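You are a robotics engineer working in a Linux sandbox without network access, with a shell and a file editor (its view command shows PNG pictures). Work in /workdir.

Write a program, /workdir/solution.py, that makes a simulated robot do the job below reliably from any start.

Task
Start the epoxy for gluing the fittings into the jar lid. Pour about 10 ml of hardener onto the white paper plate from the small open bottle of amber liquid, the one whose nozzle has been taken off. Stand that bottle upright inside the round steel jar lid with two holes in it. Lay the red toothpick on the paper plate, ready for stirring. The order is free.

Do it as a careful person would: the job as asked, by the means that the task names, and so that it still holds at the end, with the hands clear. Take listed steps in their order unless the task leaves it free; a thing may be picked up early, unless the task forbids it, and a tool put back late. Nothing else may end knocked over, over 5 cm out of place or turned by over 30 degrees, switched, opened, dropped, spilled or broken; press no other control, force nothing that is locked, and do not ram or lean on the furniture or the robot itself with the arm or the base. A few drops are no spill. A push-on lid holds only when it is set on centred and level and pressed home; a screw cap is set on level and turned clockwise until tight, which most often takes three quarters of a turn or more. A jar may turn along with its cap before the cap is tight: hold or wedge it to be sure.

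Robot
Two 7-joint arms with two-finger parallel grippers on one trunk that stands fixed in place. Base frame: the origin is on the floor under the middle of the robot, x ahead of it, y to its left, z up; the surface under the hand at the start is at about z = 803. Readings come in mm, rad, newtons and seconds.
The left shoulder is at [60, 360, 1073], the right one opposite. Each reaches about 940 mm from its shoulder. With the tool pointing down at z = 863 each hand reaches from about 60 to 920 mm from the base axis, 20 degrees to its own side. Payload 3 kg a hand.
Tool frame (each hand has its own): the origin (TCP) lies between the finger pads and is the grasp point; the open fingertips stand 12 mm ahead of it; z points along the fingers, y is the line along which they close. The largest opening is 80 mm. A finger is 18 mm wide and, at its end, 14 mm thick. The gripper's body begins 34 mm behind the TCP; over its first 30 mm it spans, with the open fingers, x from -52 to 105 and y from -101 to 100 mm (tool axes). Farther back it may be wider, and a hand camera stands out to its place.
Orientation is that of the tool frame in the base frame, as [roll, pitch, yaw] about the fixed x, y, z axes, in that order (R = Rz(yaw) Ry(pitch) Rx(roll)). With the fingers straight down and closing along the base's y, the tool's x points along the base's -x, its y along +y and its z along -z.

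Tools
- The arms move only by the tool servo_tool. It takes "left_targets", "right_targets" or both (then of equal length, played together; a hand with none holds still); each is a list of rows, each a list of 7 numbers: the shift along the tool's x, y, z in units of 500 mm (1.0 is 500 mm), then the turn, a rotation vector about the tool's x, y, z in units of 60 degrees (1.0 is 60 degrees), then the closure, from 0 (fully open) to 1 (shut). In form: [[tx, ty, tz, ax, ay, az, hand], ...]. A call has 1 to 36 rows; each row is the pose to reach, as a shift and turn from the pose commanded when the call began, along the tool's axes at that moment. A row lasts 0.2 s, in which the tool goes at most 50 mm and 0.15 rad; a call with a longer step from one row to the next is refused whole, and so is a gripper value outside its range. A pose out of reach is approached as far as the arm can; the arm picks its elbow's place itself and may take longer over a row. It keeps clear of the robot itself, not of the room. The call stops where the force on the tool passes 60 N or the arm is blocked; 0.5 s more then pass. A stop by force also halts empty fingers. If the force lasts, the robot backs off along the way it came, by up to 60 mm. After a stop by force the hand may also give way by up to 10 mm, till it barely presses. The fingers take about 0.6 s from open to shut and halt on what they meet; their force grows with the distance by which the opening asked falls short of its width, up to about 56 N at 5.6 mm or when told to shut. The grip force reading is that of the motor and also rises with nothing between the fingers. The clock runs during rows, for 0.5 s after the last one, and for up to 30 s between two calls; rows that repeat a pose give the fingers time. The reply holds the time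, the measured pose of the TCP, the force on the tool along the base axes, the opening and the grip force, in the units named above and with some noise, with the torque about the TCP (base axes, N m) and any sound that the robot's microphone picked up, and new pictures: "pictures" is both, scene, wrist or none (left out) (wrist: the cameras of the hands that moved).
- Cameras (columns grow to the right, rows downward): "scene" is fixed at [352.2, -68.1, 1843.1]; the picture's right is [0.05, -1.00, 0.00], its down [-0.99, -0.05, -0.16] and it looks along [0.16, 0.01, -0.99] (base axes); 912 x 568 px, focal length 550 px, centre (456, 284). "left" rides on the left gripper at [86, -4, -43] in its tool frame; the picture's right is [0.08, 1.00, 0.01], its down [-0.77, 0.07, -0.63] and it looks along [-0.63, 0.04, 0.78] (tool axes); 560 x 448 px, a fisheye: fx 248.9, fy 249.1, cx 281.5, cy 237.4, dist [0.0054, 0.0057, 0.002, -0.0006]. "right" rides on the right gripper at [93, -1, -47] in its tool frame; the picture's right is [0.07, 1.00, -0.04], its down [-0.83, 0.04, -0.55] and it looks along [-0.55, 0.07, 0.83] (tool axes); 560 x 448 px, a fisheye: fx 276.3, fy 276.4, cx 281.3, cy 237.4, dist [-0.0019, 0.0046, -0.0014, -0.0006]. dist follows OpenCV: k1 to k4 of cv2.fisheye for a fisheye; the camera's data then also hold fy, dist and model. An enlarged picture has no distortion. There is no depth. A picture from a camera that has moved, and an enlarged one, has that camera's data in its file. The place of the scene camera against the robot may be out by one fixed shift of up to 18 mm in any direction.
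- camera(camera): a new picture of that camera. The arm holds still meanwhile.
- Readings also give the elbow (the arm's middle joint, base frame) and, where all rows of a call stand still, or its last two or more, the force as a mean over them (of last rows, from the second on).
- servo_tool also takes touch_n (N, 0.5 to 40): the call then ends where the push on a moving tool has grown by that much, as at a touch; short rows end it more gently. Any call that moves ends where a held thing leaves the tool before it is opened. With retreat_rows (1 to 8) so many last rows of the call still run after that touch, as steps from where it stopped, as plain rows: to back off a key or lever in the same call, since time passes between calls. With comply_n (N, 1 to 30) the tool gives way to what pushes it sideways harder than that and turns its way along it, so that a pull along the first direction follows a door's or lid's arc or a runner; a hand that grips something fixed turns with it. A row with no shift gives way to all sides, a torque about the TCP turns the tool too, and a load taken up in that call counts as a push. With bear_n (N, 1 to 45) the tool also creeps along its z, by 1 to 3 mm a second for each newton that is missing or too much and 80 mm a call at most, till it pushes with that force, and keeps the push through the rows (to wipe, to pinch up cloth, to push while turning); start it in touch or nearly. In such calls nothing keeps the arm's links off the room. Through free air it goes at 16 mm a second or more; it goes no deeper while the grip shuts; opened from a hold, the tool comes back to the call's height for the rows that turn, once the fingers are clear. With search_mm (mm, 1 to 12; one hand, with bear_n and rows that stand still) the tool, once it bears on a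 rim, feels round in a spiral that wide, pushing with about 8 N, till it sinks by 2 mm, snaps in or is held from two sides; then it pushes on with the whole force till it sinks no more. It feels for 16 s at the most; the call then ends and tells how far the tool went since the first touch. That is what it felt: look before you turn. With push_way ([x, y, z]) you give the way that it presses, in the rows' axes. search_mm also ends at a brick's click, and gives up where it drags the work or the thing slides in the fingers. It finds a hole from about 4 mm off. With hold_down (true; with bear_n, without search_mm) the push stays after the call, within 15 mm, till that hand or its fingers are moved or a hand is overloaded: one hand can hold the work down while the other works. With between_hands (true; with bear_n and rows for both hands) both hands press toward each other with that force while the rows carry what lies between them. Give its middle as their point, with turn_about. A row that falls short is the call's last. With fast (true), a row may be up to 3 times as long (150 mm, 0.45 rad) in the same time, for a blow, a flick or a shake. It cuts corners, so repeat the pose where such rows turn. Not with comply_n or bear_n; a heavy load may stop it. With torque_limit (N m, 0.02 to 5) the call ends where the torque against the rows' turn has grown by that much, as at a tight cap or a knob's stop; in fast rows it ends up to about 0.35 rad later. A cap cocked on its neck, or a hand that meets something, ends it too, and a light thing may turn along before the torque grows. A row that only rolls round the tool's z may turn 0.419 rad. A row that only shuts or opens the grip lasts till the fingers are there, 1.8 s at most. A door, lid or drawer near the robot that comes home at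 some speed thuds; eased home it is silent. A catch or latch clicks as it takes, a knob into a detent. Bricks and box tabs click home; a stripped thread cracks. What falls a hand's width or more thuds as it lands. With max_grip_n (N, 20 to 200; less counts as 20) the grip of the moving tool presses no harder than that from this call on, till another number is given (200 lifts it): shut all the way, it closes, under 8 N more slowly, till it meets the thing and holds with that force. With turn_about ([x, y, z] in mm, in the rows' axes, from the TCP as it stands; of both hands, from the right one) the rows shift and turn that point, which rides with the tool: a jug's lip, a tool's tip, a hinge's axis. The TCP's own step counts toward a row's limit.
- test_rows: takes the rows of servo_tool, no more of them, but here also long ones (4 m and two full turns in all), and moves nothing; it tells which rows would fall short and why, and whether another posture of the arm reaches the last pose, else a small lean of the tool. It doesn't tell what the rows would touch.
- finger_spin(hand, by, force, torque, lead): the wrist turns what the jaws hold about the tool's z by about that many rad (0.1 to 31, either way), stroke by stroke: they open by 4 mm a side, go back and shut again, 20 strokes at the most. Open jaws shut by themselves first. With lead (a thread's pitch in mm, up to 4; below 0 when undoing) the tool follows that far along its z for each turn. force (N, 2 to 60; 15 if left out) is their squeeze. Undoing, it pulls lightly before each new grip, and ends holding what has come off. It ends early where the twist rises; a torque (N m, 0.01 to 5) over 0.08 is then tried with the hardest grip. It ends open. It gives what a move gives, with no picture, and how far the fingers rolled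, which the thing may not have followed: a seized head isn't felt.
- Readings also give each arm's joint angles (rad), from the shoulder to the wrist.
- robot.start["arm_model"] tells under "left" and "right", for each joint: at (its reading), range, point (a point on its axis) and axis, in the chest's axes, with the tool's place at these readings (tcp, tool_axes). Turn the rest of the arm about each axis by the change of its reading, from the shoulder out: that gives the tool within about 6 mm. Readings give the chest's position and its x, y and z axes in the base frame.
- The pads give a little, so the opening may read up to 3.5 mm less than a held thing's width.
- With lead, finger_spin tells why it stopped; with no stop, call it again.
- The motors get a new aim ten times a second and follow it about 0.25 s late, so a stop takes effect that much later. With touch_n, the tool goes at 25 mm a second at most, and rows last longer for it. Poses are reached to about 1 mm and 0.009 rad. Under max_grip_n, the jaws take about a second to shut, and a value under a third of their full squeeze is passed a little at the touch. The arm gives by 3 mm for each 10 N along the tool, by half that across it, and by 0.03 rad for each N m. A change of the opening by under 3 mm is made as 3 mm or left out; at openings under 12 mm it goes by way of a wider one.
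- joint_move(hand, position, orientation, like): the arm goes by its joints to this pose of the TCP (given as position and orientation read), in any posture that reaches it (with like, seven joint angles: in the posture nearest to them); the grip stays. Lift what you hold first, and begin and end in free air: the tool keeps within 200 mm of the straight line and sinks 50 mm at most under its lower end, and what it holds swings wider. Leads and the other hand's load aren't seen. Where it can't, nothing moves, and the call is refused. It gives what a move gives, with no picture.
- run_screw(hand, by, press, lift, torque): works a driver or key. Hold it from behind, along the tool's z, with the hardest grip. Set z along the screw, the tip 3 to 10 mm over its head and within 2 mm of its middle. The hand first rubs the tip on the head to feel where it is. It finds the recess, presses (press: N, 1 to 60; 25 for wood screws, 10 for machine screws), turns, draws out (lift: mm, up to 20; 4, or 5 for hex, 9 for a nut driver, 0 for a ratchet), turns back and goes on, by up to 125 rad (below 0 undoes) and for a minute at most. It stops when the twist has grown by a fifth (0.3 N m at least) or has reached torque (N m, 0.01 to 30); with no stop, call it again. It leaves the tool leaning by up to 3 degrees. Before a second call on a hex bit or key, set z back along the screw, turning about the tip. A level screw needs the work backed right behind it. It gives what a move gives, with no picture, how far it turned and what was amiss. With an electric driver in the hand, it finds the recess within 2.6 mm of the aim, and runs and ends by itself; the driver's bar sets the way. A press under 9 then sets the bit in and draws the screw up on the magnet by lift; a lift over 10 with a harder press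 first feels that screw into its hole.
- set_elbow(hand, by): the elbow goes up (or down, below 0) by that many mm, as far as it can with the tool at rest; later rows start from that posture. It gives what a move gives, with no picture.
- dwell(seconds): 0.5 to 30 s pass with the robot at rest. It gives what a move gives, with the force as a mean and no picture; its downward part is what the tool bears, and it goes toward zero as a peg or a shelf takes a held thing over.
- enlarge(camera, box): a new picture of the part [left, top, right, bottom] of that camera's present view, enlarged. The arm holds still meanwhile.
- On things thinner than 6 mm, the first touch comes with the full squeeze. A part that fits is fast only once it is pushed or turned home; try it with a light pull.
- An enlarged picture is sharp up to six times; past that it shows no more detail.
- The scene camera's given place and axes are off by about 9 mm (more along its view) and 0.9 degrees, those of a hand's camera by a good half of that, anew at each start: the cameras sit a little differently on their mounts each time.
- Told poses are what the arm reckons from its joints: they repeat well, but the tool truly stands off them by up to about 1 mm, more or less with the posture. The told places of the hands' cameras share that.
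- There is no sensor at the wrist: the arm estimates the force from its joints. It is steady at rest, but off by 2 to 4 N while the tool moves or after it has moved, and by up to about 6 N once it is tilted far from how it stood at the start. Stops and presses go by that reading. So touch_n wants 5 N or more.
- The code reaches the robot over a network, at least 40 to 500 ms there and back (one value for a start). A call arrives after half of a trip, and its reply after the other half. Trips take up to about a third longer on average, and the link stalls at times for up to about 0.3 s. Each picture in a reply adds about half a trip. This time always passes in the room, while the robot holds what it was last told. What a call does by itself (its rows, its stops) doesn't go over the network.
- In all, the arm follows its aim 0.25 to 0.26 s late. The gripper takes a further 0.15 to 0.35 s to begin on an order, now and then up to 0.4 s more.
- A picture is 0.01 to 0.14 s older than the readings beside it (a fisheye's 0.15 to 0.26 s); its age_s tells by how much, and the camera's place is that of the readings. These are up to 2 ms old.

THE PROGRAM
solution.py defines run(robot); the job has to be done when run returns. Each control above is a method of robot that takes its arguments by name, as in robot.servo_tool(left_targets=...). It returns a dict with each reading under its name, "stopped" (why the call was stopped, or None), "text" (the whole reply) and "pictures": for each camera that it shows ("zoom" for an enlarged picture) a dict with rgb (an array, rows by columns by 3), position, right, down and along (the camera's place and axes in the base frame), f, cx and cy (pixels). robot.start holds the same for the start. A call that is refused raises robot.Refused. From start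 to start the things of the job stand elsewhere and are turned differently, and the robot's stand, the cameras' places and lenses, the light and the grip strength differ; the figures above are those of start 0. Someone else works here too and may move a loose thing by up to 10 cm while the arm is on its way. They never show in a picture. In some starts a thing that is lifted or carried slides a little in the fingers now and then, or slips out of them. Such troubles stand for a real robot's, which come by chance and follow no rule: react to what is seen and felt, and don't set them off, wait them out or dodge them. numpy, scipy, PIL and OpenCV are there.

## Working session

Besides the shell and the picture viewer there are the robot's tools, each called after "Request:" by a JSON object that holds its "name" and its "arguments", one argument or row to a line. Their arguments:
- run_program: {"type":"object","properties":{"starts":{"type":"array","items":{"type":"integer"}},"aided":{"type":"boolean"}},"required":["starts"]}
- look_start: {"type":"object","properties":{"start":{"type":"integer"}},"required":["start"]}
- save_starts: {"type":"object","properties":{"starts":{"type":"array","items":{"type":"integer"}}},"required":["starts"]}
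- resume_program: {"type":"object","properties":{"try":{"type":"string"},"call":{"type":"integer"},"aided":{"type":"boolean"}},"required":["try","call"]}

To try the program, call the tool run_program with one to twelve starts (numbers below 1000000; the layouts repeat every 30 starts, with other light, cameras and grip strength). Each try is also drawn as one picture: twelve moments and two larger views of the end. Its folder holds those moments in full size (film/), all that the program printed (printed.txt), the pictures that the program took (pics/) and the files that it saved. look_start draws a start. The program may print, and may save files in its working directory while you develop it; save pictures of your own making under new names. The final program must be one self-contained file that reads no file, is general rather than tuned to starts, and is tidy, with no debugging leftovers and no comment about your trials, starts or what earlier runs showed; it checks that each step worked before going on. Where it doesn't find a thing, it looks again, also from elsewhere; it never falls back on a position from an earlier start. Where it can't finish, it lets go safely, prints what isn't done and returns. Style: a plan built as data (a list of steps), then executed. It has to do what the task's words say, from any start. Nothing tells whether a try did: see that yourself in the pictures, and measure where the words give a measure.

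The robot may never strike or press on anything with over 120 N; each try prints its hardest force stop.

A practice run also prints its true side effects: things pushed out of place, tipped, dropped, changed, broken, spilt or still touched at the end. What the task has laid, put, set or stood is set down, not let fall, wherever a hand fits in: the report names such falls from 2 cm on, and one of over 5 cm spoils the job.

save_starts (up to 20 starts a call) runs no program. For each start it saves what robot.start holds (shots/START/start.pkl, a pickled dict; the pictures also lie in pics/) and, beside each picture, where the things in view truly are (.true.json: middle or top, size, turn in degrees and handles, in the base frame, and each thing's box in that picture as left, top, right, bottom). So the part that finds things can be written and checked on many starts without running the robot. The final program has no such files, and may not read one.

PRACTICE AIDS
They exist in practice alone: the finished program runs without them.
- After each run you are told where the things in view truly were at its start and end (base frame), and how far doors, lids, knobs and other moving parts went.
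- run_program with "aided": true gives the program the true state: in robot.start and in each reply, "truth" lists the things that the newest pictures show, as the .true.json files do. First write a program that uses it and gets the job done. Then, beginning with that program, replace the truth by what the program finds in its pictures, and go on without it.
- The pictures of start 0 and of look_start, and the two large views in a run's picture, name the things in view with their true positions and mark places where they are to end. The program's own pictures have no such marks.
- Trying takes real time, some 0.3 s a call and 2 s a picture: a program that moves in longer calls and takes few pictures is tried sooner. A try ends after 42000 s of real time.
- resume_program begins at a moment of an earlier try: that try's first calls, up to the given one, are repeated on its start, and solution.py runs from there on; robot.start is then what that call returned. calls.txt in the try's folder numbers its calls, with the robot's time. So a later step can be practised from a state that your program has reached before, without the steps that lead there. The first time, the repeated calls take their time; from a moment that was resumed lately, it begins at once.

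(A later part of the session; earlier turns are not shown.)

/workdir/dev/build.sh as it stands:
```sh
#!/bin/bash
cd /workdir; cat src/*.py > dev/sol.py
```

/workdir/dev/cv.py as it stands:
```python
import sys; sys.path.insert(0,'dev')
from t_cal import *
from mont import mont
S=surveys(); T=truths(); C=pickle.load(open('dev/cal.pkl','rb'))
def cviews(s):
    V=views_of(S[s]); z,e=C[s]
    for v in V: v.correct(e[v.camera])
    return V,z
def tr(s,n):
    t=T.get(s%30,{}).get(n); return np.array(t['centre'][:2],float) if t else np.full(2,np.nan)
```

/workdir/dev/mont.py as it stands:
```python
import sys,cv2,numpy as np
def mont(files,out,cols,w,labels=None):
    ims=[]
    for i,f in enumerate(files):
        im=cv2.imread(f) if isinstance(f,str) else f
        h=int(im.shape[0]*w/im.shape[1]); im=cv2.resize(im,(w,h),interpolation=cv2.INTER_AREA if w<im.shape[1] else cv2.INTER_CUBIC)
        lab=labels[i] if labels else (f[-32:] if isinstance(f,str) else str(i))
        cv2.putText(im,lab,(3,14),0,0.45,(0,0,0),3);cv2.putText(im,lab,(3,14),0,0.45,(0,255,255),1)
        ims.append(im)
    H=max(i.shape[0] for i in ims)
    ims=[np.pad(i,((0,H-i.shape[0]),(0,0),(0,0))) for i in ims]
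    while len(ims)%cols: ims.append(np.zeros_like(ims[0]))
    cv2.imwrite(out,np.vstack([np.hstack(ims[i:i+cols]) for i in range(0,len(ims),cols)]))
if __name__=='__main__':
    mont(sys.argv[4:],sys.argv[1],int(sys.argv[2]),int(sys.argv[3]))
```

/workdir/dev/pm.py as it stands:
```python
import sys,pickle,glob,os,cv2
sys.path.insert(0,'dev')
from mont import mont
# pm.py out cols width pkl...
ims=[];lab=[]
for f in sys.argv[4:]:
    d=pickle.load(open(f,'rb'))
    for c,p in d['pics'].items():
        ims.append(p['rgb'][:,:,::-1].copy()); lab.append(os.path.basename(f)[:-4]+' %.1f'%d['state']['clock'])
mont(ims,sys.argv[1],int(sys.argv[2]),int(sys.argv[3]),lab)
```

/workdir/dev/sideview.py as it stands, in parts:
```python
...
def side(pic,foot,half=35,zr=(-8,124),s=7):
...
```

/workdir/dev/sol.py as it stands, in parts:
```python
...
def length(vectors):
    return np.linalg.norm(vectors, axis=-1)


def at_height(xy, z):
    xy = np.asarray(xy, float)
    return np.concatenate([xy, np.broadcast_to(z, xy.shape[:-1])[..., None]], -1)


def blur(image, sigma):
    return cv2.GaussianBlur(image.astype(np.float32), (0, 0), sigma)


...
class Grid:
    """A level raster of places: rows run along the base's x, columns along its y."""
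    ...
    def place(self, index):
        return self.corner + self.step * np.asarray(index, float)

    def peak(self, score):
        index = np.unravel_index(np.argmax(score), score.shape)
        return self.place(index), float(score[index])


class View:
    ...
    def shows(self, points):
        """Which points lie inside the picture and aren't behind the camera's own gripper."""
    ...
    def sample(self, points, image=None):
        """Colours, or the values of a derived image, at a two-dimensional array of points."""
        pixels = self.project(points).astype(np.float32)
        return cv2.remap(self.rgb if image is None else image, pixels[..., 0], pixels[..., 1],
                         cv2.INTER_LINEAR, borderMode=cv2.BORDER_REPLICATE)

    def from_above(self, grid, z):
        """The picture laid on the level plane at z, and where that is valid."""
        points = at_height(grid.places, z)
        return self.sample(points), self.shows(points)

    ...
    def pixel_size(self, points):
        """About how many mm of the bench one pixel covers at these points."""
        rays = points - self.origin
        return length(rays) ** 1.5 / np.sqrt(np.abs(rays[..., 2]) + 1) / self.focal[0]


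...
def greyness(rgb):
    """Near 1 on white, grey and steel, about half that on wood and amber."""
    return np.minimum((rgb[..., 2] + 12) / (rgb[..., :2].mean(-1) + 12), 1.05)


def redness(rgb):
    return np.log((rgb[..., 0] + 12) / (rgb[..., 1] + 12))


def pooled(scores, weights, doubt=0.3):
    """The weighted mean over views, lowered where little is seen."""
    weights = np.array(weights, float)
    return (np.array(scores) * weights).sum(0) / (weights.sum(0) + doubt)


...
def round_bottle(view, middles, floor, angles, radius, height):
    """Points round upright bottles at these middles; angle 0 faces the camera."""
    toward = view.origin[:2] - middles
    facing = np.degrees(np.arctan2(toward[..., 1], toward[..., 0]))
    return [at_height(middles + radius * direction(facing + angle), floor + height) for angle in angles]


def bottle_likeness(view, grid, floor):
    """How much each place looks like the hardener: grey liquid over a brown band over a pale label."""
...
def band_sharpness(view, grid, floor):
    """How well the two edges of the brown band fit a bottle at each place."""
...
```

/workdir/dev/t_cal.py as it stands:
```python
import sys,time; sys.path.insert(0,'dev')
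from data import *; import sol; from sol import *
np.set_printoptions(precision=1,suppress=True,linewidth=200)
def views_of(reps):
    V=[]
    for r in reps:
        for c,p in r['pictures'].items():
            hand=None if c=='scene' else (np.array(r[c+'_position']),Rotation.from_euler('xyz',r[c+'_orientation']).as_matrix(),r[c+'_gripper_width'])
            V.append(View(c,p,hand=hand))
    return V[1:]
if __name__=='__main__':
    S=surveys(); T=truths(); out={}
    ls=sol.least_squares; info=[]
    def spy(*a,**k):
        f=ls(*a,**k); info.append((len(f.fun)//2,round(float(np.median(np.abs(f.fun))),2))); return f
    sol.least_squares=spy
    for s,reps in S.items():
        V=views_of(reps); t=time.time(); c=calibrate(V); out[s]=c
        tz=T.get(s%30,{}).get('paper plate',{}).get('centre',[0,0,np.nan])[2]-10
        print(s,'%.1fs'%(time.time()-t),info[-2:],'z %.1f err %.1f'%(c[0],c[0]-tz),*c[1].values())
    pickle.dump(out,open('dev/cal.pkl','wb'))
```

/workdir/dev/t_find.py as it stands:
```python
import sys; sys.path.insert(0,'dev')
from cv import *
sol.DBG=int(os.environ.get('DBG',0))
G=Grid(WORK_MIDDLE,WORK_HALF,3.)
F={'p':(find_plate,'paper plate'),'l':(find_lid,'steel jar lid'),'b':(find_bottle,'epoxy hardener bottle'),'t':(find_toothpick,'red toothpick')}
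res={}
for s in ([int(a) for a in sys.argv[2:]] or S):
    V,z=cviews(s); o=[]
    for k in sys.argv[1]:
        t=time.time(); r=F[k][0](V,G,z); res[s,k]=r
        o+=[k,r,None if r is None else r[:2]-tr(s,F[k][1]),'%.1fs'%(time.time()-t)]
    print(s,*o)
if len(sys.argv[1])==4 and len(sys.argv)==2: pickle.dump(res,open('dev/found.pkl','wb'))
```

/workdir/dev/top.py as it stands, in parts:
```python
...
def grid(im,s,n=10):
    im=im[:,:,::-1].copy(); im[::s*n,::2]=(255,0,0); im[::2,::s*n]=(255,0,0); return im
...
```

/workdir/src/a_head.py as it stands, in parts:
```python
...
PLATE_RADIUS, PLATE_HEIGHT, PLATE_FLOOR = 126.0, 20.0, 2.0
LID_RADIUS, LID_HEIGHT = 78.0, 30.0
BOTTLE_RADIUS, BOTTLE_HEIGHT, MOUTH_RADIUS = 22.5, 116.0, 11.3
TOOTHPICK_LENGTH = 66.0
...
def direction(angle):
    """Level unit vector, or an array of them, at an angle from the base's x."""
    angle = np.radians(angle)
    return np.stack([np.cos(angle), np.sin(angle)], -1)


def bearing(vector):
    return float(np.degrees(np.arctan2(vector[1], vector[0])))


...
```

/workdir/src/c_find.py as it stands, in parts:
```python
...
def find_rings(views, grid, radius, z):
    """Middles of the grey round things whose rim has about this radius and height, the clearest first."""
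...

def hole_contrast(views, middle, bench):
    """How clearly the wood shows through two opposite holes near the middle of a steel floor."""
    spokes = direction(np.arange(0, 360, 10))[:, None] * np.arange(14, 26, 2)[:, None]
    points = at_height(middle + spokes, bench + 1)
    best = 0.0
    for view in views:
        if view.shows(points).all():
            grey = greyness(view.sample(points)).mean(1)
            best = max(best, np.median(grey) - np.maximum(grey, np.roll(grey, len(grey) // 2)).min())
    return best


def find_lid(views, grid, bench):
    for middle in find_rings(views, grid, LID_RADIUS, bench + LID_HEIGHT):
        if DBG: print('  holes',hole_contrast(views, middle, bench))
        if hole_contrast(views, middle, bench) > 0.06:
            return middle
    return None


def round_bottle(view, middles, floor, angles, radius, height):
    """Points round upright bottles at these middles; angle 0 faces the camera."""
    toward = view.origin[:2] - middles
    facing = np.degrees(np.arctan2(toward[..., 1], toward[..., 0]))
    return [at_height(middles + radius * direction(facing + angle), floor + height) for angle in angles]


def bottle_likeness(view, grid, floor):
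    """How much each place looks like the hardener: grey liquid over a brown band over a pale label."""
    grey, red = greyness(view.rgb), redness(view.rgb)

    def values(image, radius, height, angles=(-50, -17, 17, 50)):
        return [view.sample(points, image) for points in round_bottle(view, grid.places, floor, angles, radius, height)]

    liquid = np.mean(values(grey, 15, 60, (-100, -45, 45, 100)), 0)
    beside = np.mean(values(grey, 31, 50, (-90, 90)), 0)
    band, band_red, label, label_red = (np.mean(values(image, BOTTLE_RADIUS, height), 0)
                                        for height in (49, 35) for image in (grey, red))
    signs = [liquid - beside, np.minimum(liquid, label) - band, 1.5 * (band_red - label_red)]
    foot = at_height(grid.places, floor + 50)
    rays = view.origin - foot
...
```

View /workdir/view/a.png

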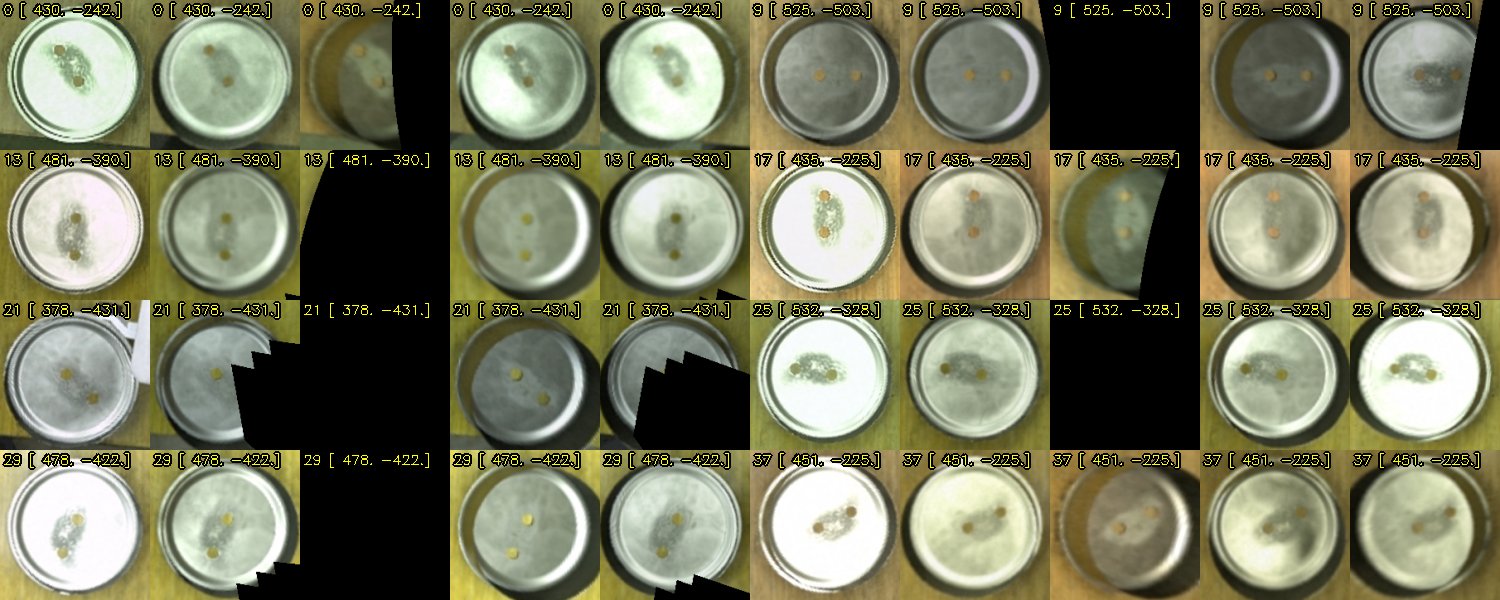

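```bash
cd /workdir; cat > dev/t_b.py <<'E'
import sys; sys.path.insert(0,'dev')
from cv import *
G=Grid(WORK_MIDDLE,WORK_HALF,3.)
def billboard(v,m,z):
    d=v.origin[:2]-m; d/=length(d); side=np.array([-d[1],d[0]])
    u,h=np.meshgrid(np.arange(-40,40,.8),np.arange(135,-10,-.8))
    r=np.where(h<86,22.3,np.where(h<104,17,11.3))
    depth=np.sqrt(np.maximum(r**2-u**2,0))
    P=at_height(m+u[...,None]*side+depth[...,None]*d,z+h)
    return (v.sample(P)*v.shows(P)[...,None])[...,::-1].astype(np.uint8).copy()
if __name__=='__main__':
  ims=[];lab=[]
  for s in [0,9,17,23,25]:
    V,z=cviews(s)
    sc=pooled(*zip(*(bottle_likeness(v,G,z) for v in V)))
    for k in range(2):
        m,st=G.peak(sc); sc[length(G.places-m)<40]=0
        near=Grid(m,8,.5); m=near.peak(blur(sum(band_sharpness(v,near,z) for v in V if v.shows(at_height(m,z+50))),2))[0]
        for v in V: ims.append(billboard(v,m,z)); lab.append(f'{s} {st:.2f}')
  mont(ims,'view/a.png',18,90,lab)
E
python3 dev/t_b.py
```

```text
(no output)
```

View /workdir/view/a.png

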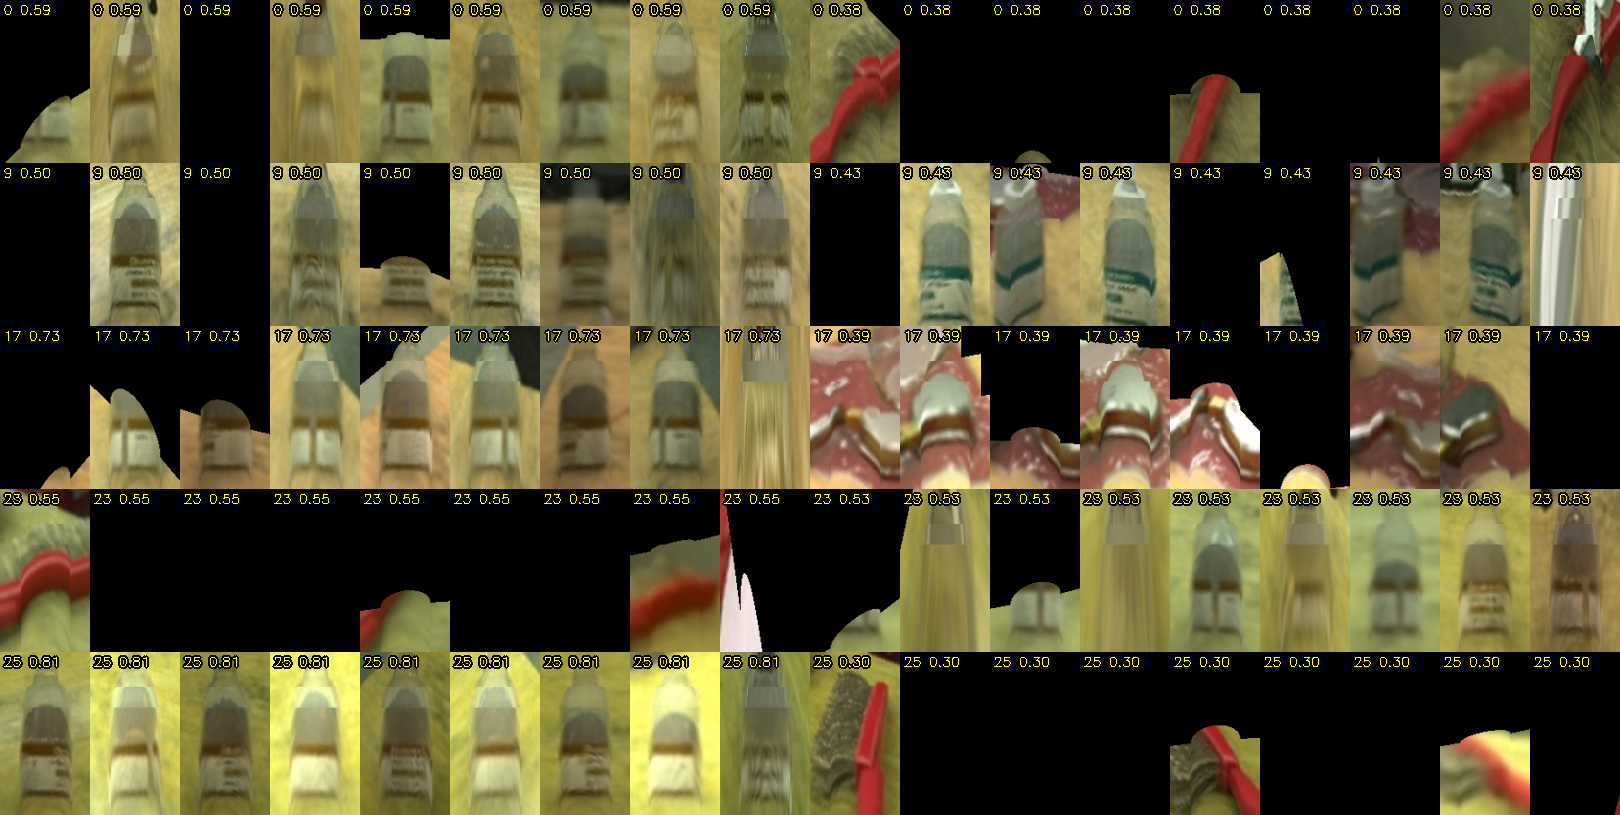

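```bash
cd /workdir; cat > dev/t_b2.py <<'E'
import sys; sys.path.insert(0,'dev')
from cv import *
np.set_printoptions(precision=2)
G=Grid(WORK_MIDDLE,WORK_HALF,3.)
def signs(view, grid, floor):
    grey, red = greyness(view.rgb), redness(view.rgb)
    def values(image, radius, height, angles=(-50, -17, 17, 50)):
        return [view.sample(points, image) for points in round_bottle(view, grid.places, floor, angles, radius, height)]
    liquid = np.mean(values(grey, 15, 60, (-100, -45, 45, 100)), 0)
    beside = np.min(values(grey, 31, 50, (-90, 90)), 0)
    band, band_red, label, label_red = (np.mean(values(image, BOTTLE_RADIUS, height), 0) for height in (49, 35) for image in (grey, red))
    low = np.mean(values(grey, BOTTLE_RADIUS, 20), 0)
    s = [liquid - beside, np.minimum(liquid, label) - band, 1.5 * (band_red - label_red), low-band, 0.6-(band_red - label_red)]
    foot = at_height(grid.places, floor + 50)
    rays = view.origin - foot
    slant = np.clip(length(rays[..., :2]) / length(rays) / 0.35-0.5, 0.0, 1)
    return np.clip(s, -0.3, 0.3), view.shows(foot) * slant * (view.pixel_size(foot) < 3.5)
for s in S:
    V,z=cviews(s)
    sg,w=zip(*(signs(v,G,z) for v in V))
    P=pooled(sg,np.array(w)[:,None]); sc=P[1:].min(0)
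    o=[]
    for k in range(2):
        m,st=G.peak(sc); i=np.unravel_index(sc.argmax(),sc.shape); sc[length(G.places-m)<40]=0
        o+=[m,'%.2f'%st,P[:,i[0],i[1]]]
    print(s,*o,tr(s,'epoxy hardener bottle'))
E
python3 dev/t_b2.py
```

```text
0 [530. 290.] 0.19 [0.16 0.22 0.19 0.22 0.28] [ 605. -649.] 0.09 [-0.05  0.09  0.26  0.1   0.24] [529. 290.]
2 [368. 203.] 0.22 [0.28 0.27 0.22 0.26 0.28] [ 332. -637.] 0.10 [0.04 0.1  0.13 0.13 0.15] [nan nan]
3 [485.  83.] 0.23 [0.29 0.28 0.23 0.27 0.29] [ 368. -568.] 0.11 [0.2  0.11 0.16 0.12 0.22] [485.  83.]
6 [440. 278.] 0.15 [0.25 0.21 0.15 0.21 0.28] [ 281. -586.] 0.12 [0.02 0.12 0.19 0.18 0.16] [441. 276.]
9 [545. 374.] 0.14 [0.13 0.22 0.14 0.23 0.28] [ 353. -604.] 0.06 [0.05 0.06 0.13 0.09 0.24] [545. 375.]
10 [428. 137.] 0.21 [0.26 0.26 0.21 0.26 0.29] [ 824. -313.] 0.12 [0.18 0.12 0.12 0.26 0.29] [430. 137.]
11 [446.   2.] 0.26 [0.29 0.28 0.26 0.29 0.29] [929. 251.] 0.15 [0.01 0.16 0.16 0.15 0.27] [447.   2.]
12 [932. 335.] 0.18 [0.06 0.2  0.25 0.18 0.26] [428. 434.] 0.17 [0.18 0.22 0.17 0.22 0.27] [nan nan]
13 [461.  32.] 0.21 [0.29 0.27 0.21 0.26 0.29] [ 344. -562.] 0.06 [0.03 0.06 0.2  0.07 0.17] [nan nan]
14 [422.  98.] 0.17 [0.27 0.25 0.17 0.26 0.29] [920. 302.] 0.10 [0.03 0.11 0.11 0.1  0.28] [420.  98.]
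15 [419. 152.] 0.19 [0.16 0.23 0.19 0.23 0.28] [938. 200.] 0.13 [0.13 0.19 0.13 0.17 0.26] [420. 154.]
16 [431. 140.] 0.20 [0.26 0.24 0.2  0.24 0.28] [899. 263.] 0.14 [0.09 0.16 0.14 0.15 0.27] [432. 142.]
17 [404.  47.] 0.23 [0.17 0.28 0.23 0.28 0.28] [935. 215.] 0.13 [0.07 0.13 0.15 0.18 0.27] [403.  48.]
18 [419.  32.] 0.23 [0.25 0.24 0.23 0.24 0.29] [ 353. -592.] 0.14 [0.   0.14 0.23 0.18 0.16] [nan nan]
19 [416. 341.] 0.23 [0.18 0.24 0.23 0.24 0.26] [863. -22.] 0.07 [0.14 0.07 0.07 0.15 0.28] [416. 340.]
20 [548. 140.] 0.22 [0.28 0.24 0.22 0.23 0.28] [ 326. -553.] 0.12 [0.13 0.12 0.14 0.13 0.25] [549. 139.]
21 [452. 215.] 0.21 [0.28 0.25 0.21 0.25 0.28] [926.  29.] 0.09 [0.21 0.09 0.1  0.1  0.28] [453. 215.]
22 [485. 356.] 0.16 [0.24 0.22 0.16 0.22 0.27] [ 803. -337.] 0.14 [0.15 0.14 0.25 0.27 0.27] [nan nan]
23 [539. 179.] 0.18 [0.17 0.2  0.18 0.2  0.27] [926. 161.] 0.09 [0.04 0.09 0.12 0.14 0.28] [540. 179.]
24 [620. 365.] 0.18 [0.28 0.24 0.18 0.24 0.28] [890. 227.] 0.05 [0.1  0.07 0.05 0.06 0.28] [nan nan]
25 [473. -22.] 0.24 [0.26 0.26 0.24 0.27 0.29] [ 335. -697.] 0.09 [0.14 0.12 0.13 0.09 0.26] [473. -22.]
26 [407. 155.] 0.18 [0.19 0.21 0.18 0.21 0.28] [710. 560.] 0.06 [0.1  0.06 0.06 0.09 0.27] [nan nan]
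27 [389. 443.] 0.14 [0.27 0.22 0.14 0.22 0.28] [923. 350.] 0.11 [0.09 0.13 0.11 0.14 0.28] [nan nan]
28 [461. 242.] 0.15 [0.23 0.21 0.15 0.22 0.28] [ 341. -574.] 0.13 [0.02 0.13 0.23 0.19 0.19] [459. 241.]
29 [527.  29.] 0.23 [0.26 0.27 0.23 0.27 0.29] [905. 134.] 0.05 [0.15 0.05 0.05 0.09 0.28] [526.  28.]
31 [452. 290.] 0.17 [0.28 0.24 0.17 0.24 0.28] [ 371. -574.] 0.09 [0.21 0.09 0.22 0.1  0.24] [453. 290.]
34 [533.  92.] 0.17 [0.27 0.22 0.17 0.22 0.29] [932. 305.] 0.14 [0.08 0.15 0.17 0.14 0.28] [533.  94.]
35 [557.  35.] 0.21 [0.15 0.24 0.21 0.24 0.29] [ 578. -697.] 0.09 [0.18 0.09 0.2  0.1  0.09] [559.  35.]
37 [458. 143.] 0.20 [0.14 0.21 0.2  0.21 0.29] [926. 287.] 0.18 [0.07 0.22 0.25 0.18 0.27] [460. 142.]
38 [566. 176.] 0.17 [0.21 0.23 0.17 0.23 0.28] [ 791. -538.] 0.08 [0.1  0.08 0.22 0.09 0.15] [567. 176.]
```

```bash
cd /workdir; python3 - <<'E'
import re
s=open('src/c_find.py').read()
a=s.index('def hole_contrast'); 
s=s[:a]+'''def hole_contrast(views, middle, bench):
    """How clearly the wood shows through the lid's two holes, one in its middle and one half way to the wall."""
    grid = Grid(middle, 58, 1.0)
    radius = length(grid.places - middle)
    dips, weights = [], []
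    for view in views:
        rgb, seen = view.from_above(grid, bench + 1)
        grey = blur(greyness(rgb), 2)
        dips.append(cv2.morphologyEx(grey, cv2.MORPH_BLACKHAT, np.ones((21, 21))))
        weights.append(seen / view.pixel_size(at_height(middle, bench)) ** 2)
    dip = pooled(dips, weights, doubt=0.02)
    return min(dip[radius < 10].max(), dip[(radius > 32) & (radius < 50)].max())


def find_lid(views, grid, bench):
    for middle in find_rings(views, grid, LID_RADIUS, bench + LID_HEIGHT):
        if DBG: print('  holes',hole_contrast(views, middle, bench))
        if hole_contrast(views, middle, bench) > 0.1:
            return middle
    return None


def round_bottle(view, middles, floor, angles, radius, height):
    """Points round upright bottles at these middles; angle 0 faces the camera."""
    toward = view.origin[:2] - middles
    facing = np.degrees(np.arctan2(toward[..., 1], toward[..., 0]))
    return [at_height(middles + radius * direction(facing + angle), floor + height) for angle in angles]


def side_view_weight(view, points):
    """How well a view shows the upright sides of things at these points."""
    rays = view.origin - points
    slant = np.clip(length(rays[..., :2]) / length(rays) / 0.35 - 0.5, 0, 1)
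    return view.shows(points) * slant * (view.pixel_size(points) < 3.5)


def bottle_signs(view, grid, floor):
    """Signs of the hardener at each place: dull liquid over a brown band, not a red one, over a pale label."""
    grey, red = greyness(view.rgb), redness(view.rgb)

    def values(image, height):
        return np.array([view.sample(points, image)
                         for points in round_bottle(view, grid.places, floor, (-55, -20, 20, 55), BOTTLE_RADIUS, height)])

    band, browner = values(grey, 49), values(red, 49) - values(red, 37)
    signs = [values(grey, height) - band for height in (20, 37, 60)] + [1.5 * browner, 0.5 - browner]
    return np.clip(signs, -0.3, 0.2).mean(1) / 0.2


def band_steps(view, middles, floor):
    """How much browner the label's band is than what lies just over and under it, all round the near side."""
    brown = redness(view.rgb) - greyness(view.rgb)
    over, top, bottom, under = (
        np.array([view.sample(points, brown)
                  for points in round_bottle(view, middles, floor, range(-70, 71, 10), BOTTLE_RADIUS, height)])
        for height in (57, 52, 45.5, 40.5))
    return np.array([top - over, bottom - under])


def find_bottle(views, grid, floor):
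    """Middle of the upright hardener bottle that stands at the height `floor`."""
    weights = [side_view_weight(view, at_height(grid.places, floor + 50))[None] for view in views]
    score = pooled([bottle_signs(view, grid, floor) for view in views], weights, doubt=0.1).min(0)
    best, best_share = None, 0.55
    for _ in range(4):
        rough, strength = grid.peak(score)
        if strength < 0.35:
            break
        score[length(grid.places - rough) < 40] = 0
        near = Grid(rough, 8, 0.5)
        steps = np.array([band_steps(view, near.places, floor) for view in views])
        weights = np.array([side_view_weight(view, at_height(rough, floor + 50)) / length(view.origin[:2] - rough)
                            for view in views])
        fit = blur(np.average(steps.mean((1, 2)), 0, weights), 2)
        i, j = np.unravel_index(np.argmax(fit), fit.shape)
        share = np.average((steps[..., i, j].min(1) > 0.08).mean(1), 0, weights)
        if DBG: print('  bottle',rough,round(strength,2),round(share,2))
        if share > best_share:
            best, best_share = near.place((i, j)), share
    return best


def find_toothpick(views, grid, floor):
    """Middle and direction of the thin red line of a toothpick's length."""
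    grid = Grid(grid.places.mean((0, 1)), np.array(grid.shape) * grid.step / 2 + 40, 1.0)
    scores, weights = [], []
    for view in views:
        rgb, seen = view.from_above(grid, floor + 1)
        red = blur(redness(rgb), 0.7)
        scores.append(red - cv2.morphologyEx(blur(red, 1), cv2.MORPH_OPEN, np.ones((11, 11))))
        weights.append(seen / np.maximum(view.pixel_size(at_height(grid.places, floor)), 0.5) ** 3)
    red = pooled(scores, weights, doubt=0.02).astype(np.float32)
    along, across = np.meshgrid(np.arange(-55.0, 56), np.arange(-9.0, 10), indexing="ij")
    labels, _ = ndimage.label(ndimage.binary_dilation(red > 0.07, iterations=2))
    best, best_strength = None, 0.06
    for index, box in enumerate(ndimage.find_objects(labels), 1):
        part = (labels[box] == index) * red[box]
        if not 40 < np.hypot(*part.shape) < 110:
            continue
        body = grid.places[box][part > 0.5 * np.percentile(part[part > 0.07], 90)]
        angle = bearing(np.linalg.svd(body - body.mean(0), full_matrices=False)[2][0])
        ends = np.percentile((body - body.mean(0)) @ direction(angle), (0.5, 99.5))
        middle = body.mean(0) + ends.mean() * direction(angle)
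        strip = middle + along[..., None] * direction(angle) + across[..., None] * direction(angle + 90)
        strip = ndimage.map_coordinates(red, np.moveaxis(strip - grid.corner, -1, 0), order=1)
        line = np.percentile(strip[np.abs(along[:, 0]) < 27, 8:11].max(1), 30)
        strength = line - np.percentile(strip[(np.abs(across) > 4) | (np.abs(along) > 41)], 95)
        if DBG and strength>0.02: print('  pick',middle,round(strength,2),np.ptp(ends).round())
        if strength > best_strength and abs(np.ptp(ends) / TOOTHPICK_LENGTH - 1) < 0.3:
            best, best_strength = np.append(middle, angle), strength
    return best


DBG=0
'''
open('src/c_find.py','w').write(s)
E
sed -i 's/LID_RADIUS, LID_HEIGHT = 78.0/LID_RADIUS, LID_HEIGHT = 76.5/' src/a_head.py; bash dev/build.sh; DBG=1 timeout 550 python3 dev/t_find.py lbt | grep -v ring
```

```text
  holes 0.22589545148726892
  bottle [530. 290.] 0.68 0.6
  pick [558.8  40. ] 0.18 57.0
  pick [ 658.4 -526.4] 0.03 30.0
  pick [978.5 133.5] 0.08 76.0
0 l [ 430.2 -241.5] [ 0.2 -0.5] 0.8s b [529.5 289.5] [ 0.5 -0.5] 2.5s t [558.8  40.   24.6] [-0.2 -0. ] 2.9s
  holes 0.38124576150425826
  bottle [368. 206.] 0.72 0.78
  bottle [935. 239.] 0.37 0.31
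  pick [489. 200.] 0.2 57.0
  pick [ 717.9 -698.3] 0.07 87.0
2 l [ 475.2 -140.2] [nan nan] 0.8s b [367.5 204. ] [nan nan] 2.6s t [489.  200.    8.3] [nan nan] 2.9s
  holes 0.3316798075755851
  bottle [485.  83.] 0.77 0.77
  pick [490.6 318.5] 0.23 55.0
3 l [720.3 160.3] [-2.7 -1.7] 0.8s b [484.5  82.5] [-0.5 -0.5] 2.5s t [490.6 318.5  62.9] [-1.4 -0.5] 2.9s
  holes 0.2409228292656218
  bottle [440. 278.] 0.57 0.54
  pick [598.   90.5] 0.16 56.0
  pick [978.4 238. ] 0.03 39.0
6 l [ 365.7 -547.6] [-0.3  3.4] 0.7s b None None 2.3s t [598.   90.5   3.5] [1.  0.5] 2.8s
  holes 0.2773109626067393
  bottle [545. 374.] 0.68 0.77
  pick [521.   69.5] 0.22 56.0
9 l [ 525.2 -502.7] [-0.8  2.3] 0.7s b [544.5 374. ] [-0.5 -1. ] 2.4s t [521.   69.5  73.2] [ 0.  -0.5] 3.1s
  holes 0.27242960144387607
  bottle [428. 137.] 0.75 0.82
  pick [569.2  16.9] 0.19 56.0
10 l [ 524.9 -379.5] [-2.1 -0.5] 0.7s b [429.5 137. ] [-0.5  0. ] 2.6s t [569.2  16.9  59.7] [ 0.2 -0.1] 3.0s
  holes 0.42284927767963437
  bottle [446.   2.] 0.82 0.86
  pick [633.8 191.5] 0.21 55.0
11 l [ 464.5 -233.1] [ 1.5 -1.1] 0.7s b [447.   3.] [0. 1.] 2.4s t [633.8 191.5  78.3] [-0.2  0.5] 3.0s
  holes 0.23643497688496776
  bottle [428. 434.] 0.54 0.56
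  pick [572.  189.8] 0.21 56.0
  pick [ 926.  -740.6] 0.04 38.0
12 l [730.8  89.9] [nan nan] 0.7s b [427.  433.5] [nan nan] 2.2s t [572.  189.8 -68.8] [nan nan] 2.7s
  holes 0.37619721668960354
  bottle [461.  32.] 0.79 0.81
  pick [518.9 204.7] 0.2 57.0
  pick [ 726.6 -728.4] 0.07 61.0
  pick [977.8 375.3] 0.07 82.0
13 l [ 480.9 -389.6] [nan nan] 0.7s b [461.  31.] [nan nan] 2.3s t [518.9 204.7  28.3] [nan nan] 2.6s
  holes 0.010415647492948838
  holes 0.3157815918381359
  bottle [422.  98.] 0.62 0.79
  bottle [ 650. -631.] 0.39 0.2
  pick [434.6 219.2] 0.2 56.0
  pick [ 709.6 -507. ] 0.05 39.0
14 l [ 431.  -287.2] [ 0.  -0.2] 0.7s b [421.   98.5] [1.  0.5] 2.2s t [434.6 219.2  29.8] [0.6 0.2] 2.7s
  holes 0.23316961054242846
  bottle [419. 152.] 0.72 0.74
  bottle [ 320. -685.] 0.42 0.46
  bottle [938. 200.] 0.41 0.39
  pick [548.4   7.1] 0.2 56.0
15 l [743.3   0.2] [-3.7 -0.8] 0.7s b [420.5 153. ] [ 0.5 -1. ] 2.5s t [548.4   7.1  36.6] [0.4 0.1] 2.6s
  holes 0.2887271142429242
  bottle [431. 140.] 0.76 0.78
  bottle [ 365. -700.] 0.44 0.47
  pick [470.7  36.9] 0.25 55.0
  pick [ 676.4 -459. ] 0.03 41.0
16 l [693.5  17.3] [-3.5 -2.7] 0.7s b [431.  141.5] [-1.  -0.5] 2.6s t [470.7  36.9  64.5] [-0.3 -0.1] 2.9s
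  holes 0.22138528307000271
  bottle [404.  47.] 0.79 0.81
  bottle [935. 212.] 0.4 0.35
  bottle [929. 170.] 0.38 0.49
  pick [425.1 164.5] 0.18 55.0
17 l [ 435.1 -225.4] [ 0.1 -1.4] 0.7s b [403.5  48. ] [0.5 0. ] 2.6s t [425.1 164.5  56.8] [0.1 0.5] 2.6s
  holes 0.2852067539627083
  bottle [419.  35.] 0.82 0.87
  pick [641. 334.] 0.26 55.0
18 l [ 523.3 -356.5] [nan nan] 0.6s b [419.   32.5] [nan nan] 2.1s t [641. 334. -89.] [nan nan] 2.6s
  holes 0.310546136720035
  bottle [416. 341.] 0.71 0.62
  bottle [ 881. -613.] 0.36 0.13
  pick [457.1 -29.6] 0.19 56.0
  pick [974.1 138.2] 0.03 67.0
19 l [ 504.3 -377.2] [-1.7 -0.2] 0.6s b [416.  341.5] [0.  1.5] 2.4s t [457.1 -29.6 -16.5] [0.1 1.4] 2.9s
  holes 0.4030210688310676
  bottle [548. 140.] 0.75 0.57
  pick [ 576.6 -537.5] 0.07 78.0
  pick [616.4 135.7] 0.15 55.0
20 l [ 527.5 -254.1] [-2.5 -0.1] 0.7s b [548.5 138.5] [-0.5 -0.5] 2.4s t [616.4 135.7  79. ] [-0.6 -0.3] 3.0s
  holes 0.39481942486910315
  bottle [452. 215.] 0.78 0.75
  pick [474.1 -55.8] 0.26 57.0
21 l [ 378.2 -430.8] [ 4.2 -2.8] 0.8s b [452.5 216. ] [-0.5  1. ] 2.6s t [474.1 -55.8  56. ] [0.1 0.2] 3.1s
  holes 0.4101912153543005
  bottle [485. 356.] 0.59 0.52
  pick [610.7 180.3] 0.2 57.0
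22 l [ 477.3 -304. ] [nan nan] 0.8s b None None 2.6s t [610.7 180.3  38.4] [nan nan] 3.0s
  holes 0.20909594690227873
  bottle [539. 179.] 0.64 0.64
  pick [642.8 111.3] 0.23 53.0
  pick [ 679.2 -609.1] 0.03 75.0
23 l [680.5 -42. ] [-2.5 -1. ] 0.8s b [540. 180.] [0. 1.] 2.6s t [642.8 111.3   8.8] [-0.2  0.3] 3.1s
  holes 0.43059929380109013
  bottle [620. 365.] 0.64 0.69
  pick [448.2 164.5] 0.18 56.0
  pick [ 627.2 -717.5] 0.04 48.0
  pick [978.3 328. ] 0.08 47.0
24 l [ 432.  -128.1] [nan nan] 0.8s b [619.5 366. ] [nan nan] 2.6s t [448.2 164.5  53.3] [nan nan] 3.0s
  holes 0.30754649456548666
  bottle [473. -22.] 0.76 0.8
  pick [623.3 140.4] 0.16 53.0
25 l [ 532.  -327.8] [-2.  -0.8] 0.8s b [473.  -22.5] [ 0.  -0.5] 2.5s t [623.3 140.4  75.6] [-0.7 -0.6] 2.9s
  holes 0.23653981310882322
  bottle [404. 155.] 0.55 0.73
  pick [527.4 -38.1] 0.13 56.0
26 l [ 419.8 -304.2] [nan nan] 0.7s b [406. 155.] [nan nan] 2.5s t [527.4 -38.1 -40.1] [nan nan] 3.2s
  holes 0.2816540508259527
  bottle [389. 443.] 0.6 0.62
  bottle [ 428. -571.] 0.36 0.6
  pick [677.4 302.3] 0.17 56.0
  pick [959.6 293.2] 0.02 34.0
27 l [741.5 118. ] [nan nan] 0.8s b [389.5 442. ] [nan nan] 2.7s t [677.4 302.3 -23.7] [nan nan] 3.0s
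  holes 0.27704537733653367
  bottle [458. 239.] 0.58 0.49
  pick [ 621.  -483.7] 0.08 55.0
  pick [653.6 248.6] 0.19 57.0
28 l [ 480.4 -286.8] [ 0.4 -2.8] 0.8s b None None 2.6s t [653.6 248.6  40.7] [-0.4 -0.4] 3.0s
  holes 0.34914734181061596
  bottle [527.  29.] 0.74 0.79
  pick [ 587.6 -715.7] 0.04 52.0
  pick [ 602.2 -721. ] 0.13 41.0
  pick [717.6 150.3] 0.19 55.0
29 l [ 478.3 -421.7] [ 1.3 -0.7] 0.7s b [526.5  28. ] [0.5 0. ] 2.5s t [717.6 150.3  27.2] [-0.4 -0.7] 3.0s
  holes 0.4017232280953022
  bottle [452. 290.] 0.69 0.54
  pick [ 735.3 -707.1] 0.14 69.0
  pick [831.7 330.2] 0.12 54.0
31 l [ 460.6 -373.4] [ 0.6 -0.4] 0.8s b None None 2.5s t [ 735.3 -707.1  -87.1] [nan nan] 3.2s
  holes 0.3325282896118518
  bottle [533.  92.] 0.64 0.62
  bottle [932. 272.] 0.36 0.58
  pick [710.5 241.5] 0.17 55.0
34 l [ 533.7 -291.2] [-0.3 -1.2] 0.8s b [533.5  93.5] [ 0.5 -0.5] 2.6s t [710.5 241.5 -51.7] [-0.5 -0.5] 3.1s
  holes 0.280835104304344
  bottle [557.  35.] 0.67 0.64
  pick [606.5 -42.6] 0.18 56.0
  pick [ 671.6 -616.2] 0.04 70.0
35 l [ 431.3 -384.9] [-1.7 -1.9] 0.8s b [558.   34.5] [-1.  -0.5] 2.7s t [606.5 -42.6  12.5] [-0.5 -0.6] 3.1s
  holes 0.21942552796775633
  bottle [458. 143.] 0.63 0.73
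  bottle [923. 287.] 0.55 0.46
  pick [436.7  89.6] 0.12 55.0
37 l [ 450.6 -225.1] [-1.4 -0.1] 0.7s b [459. 142.] [-1.  0.] 2.7s t [436.7  89.6 -56.8] [-0.3 -0.4] 2.9s
  holes 0.21926448766080653
  bottle [566. 176.] 0.71 0.62
  pick [476.5 130.5] 0.27 57.0
38 l [791.8  79.1] [-2.2 -3.9] 0.8s b [567.  175.5] [ 0.  -0.5] 2.6s t [476.5 130.5  64.5] [0.5 0.5] 3.1s
```

```bash
cd /workdir; python3 - <<'E'
import json,glob,collections
D=collections.defaultdict(set)
for f in glob.glob('shots/*/pics/*.true.json'):
    for t in json.load(open(f))['things']: D[t['name']].add(tuple(t.get('size',[])))
for k,v in D.items(): print(k,sorted(v)[:4],len(v))
E
python3 dev/pm.py view/a.png 4 380 runs/007_start4/d00[1-5]*.pkl runs/007_start4/d009*.pkl runs/007_start4/d01[368]*.pkl runs/007_start4/d019*.pkl
```

```text
epoxy hardener bottle [(45.0, 45.0, 116.0)] 1
paper plate [(252.0, 252.0, 20.0)] 1
steel jar lid [(165.0, 165.0, 30.0)] 1
red toothpick [(66.0, 2.0, 2.0)] 1
hardener tip cap [(14.0, 14.0, 23.0)] 1
hardener nozzle [(28.0, 28.0, 42.0)] 1
blue toothpick [(66.0, 2.0, 2.0)] 1
blue shop towel [()] 1
brass ball valve [(22.0, 17.0, 39.0)] 1
red valve lever [()] 1
green toothpick [(66.0, 2.0, 2.0)] 1
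resin tip cap [(14.0, 14.0, 23.0)] 1
resin nozzle [(28.0, 28.0, 42.0)] 1
wooden mixing stick [(150.0, 18.0, 2.0)] 1
epoxy resin bottle [(45.0, 45.0, 116.0)] 1
vacuum gauge [(69.0, 31.0, 93.0)] 1
air hose coupler [(28.0, 160.0, 26.0)] 1
hand brush [(284.0, 36.0, 78.0)] 1
small mixing cup [(56.0, 56.0, 52.0)] 1
steel solvent dish [(132.0, 129.0, 33.0)] 1
```

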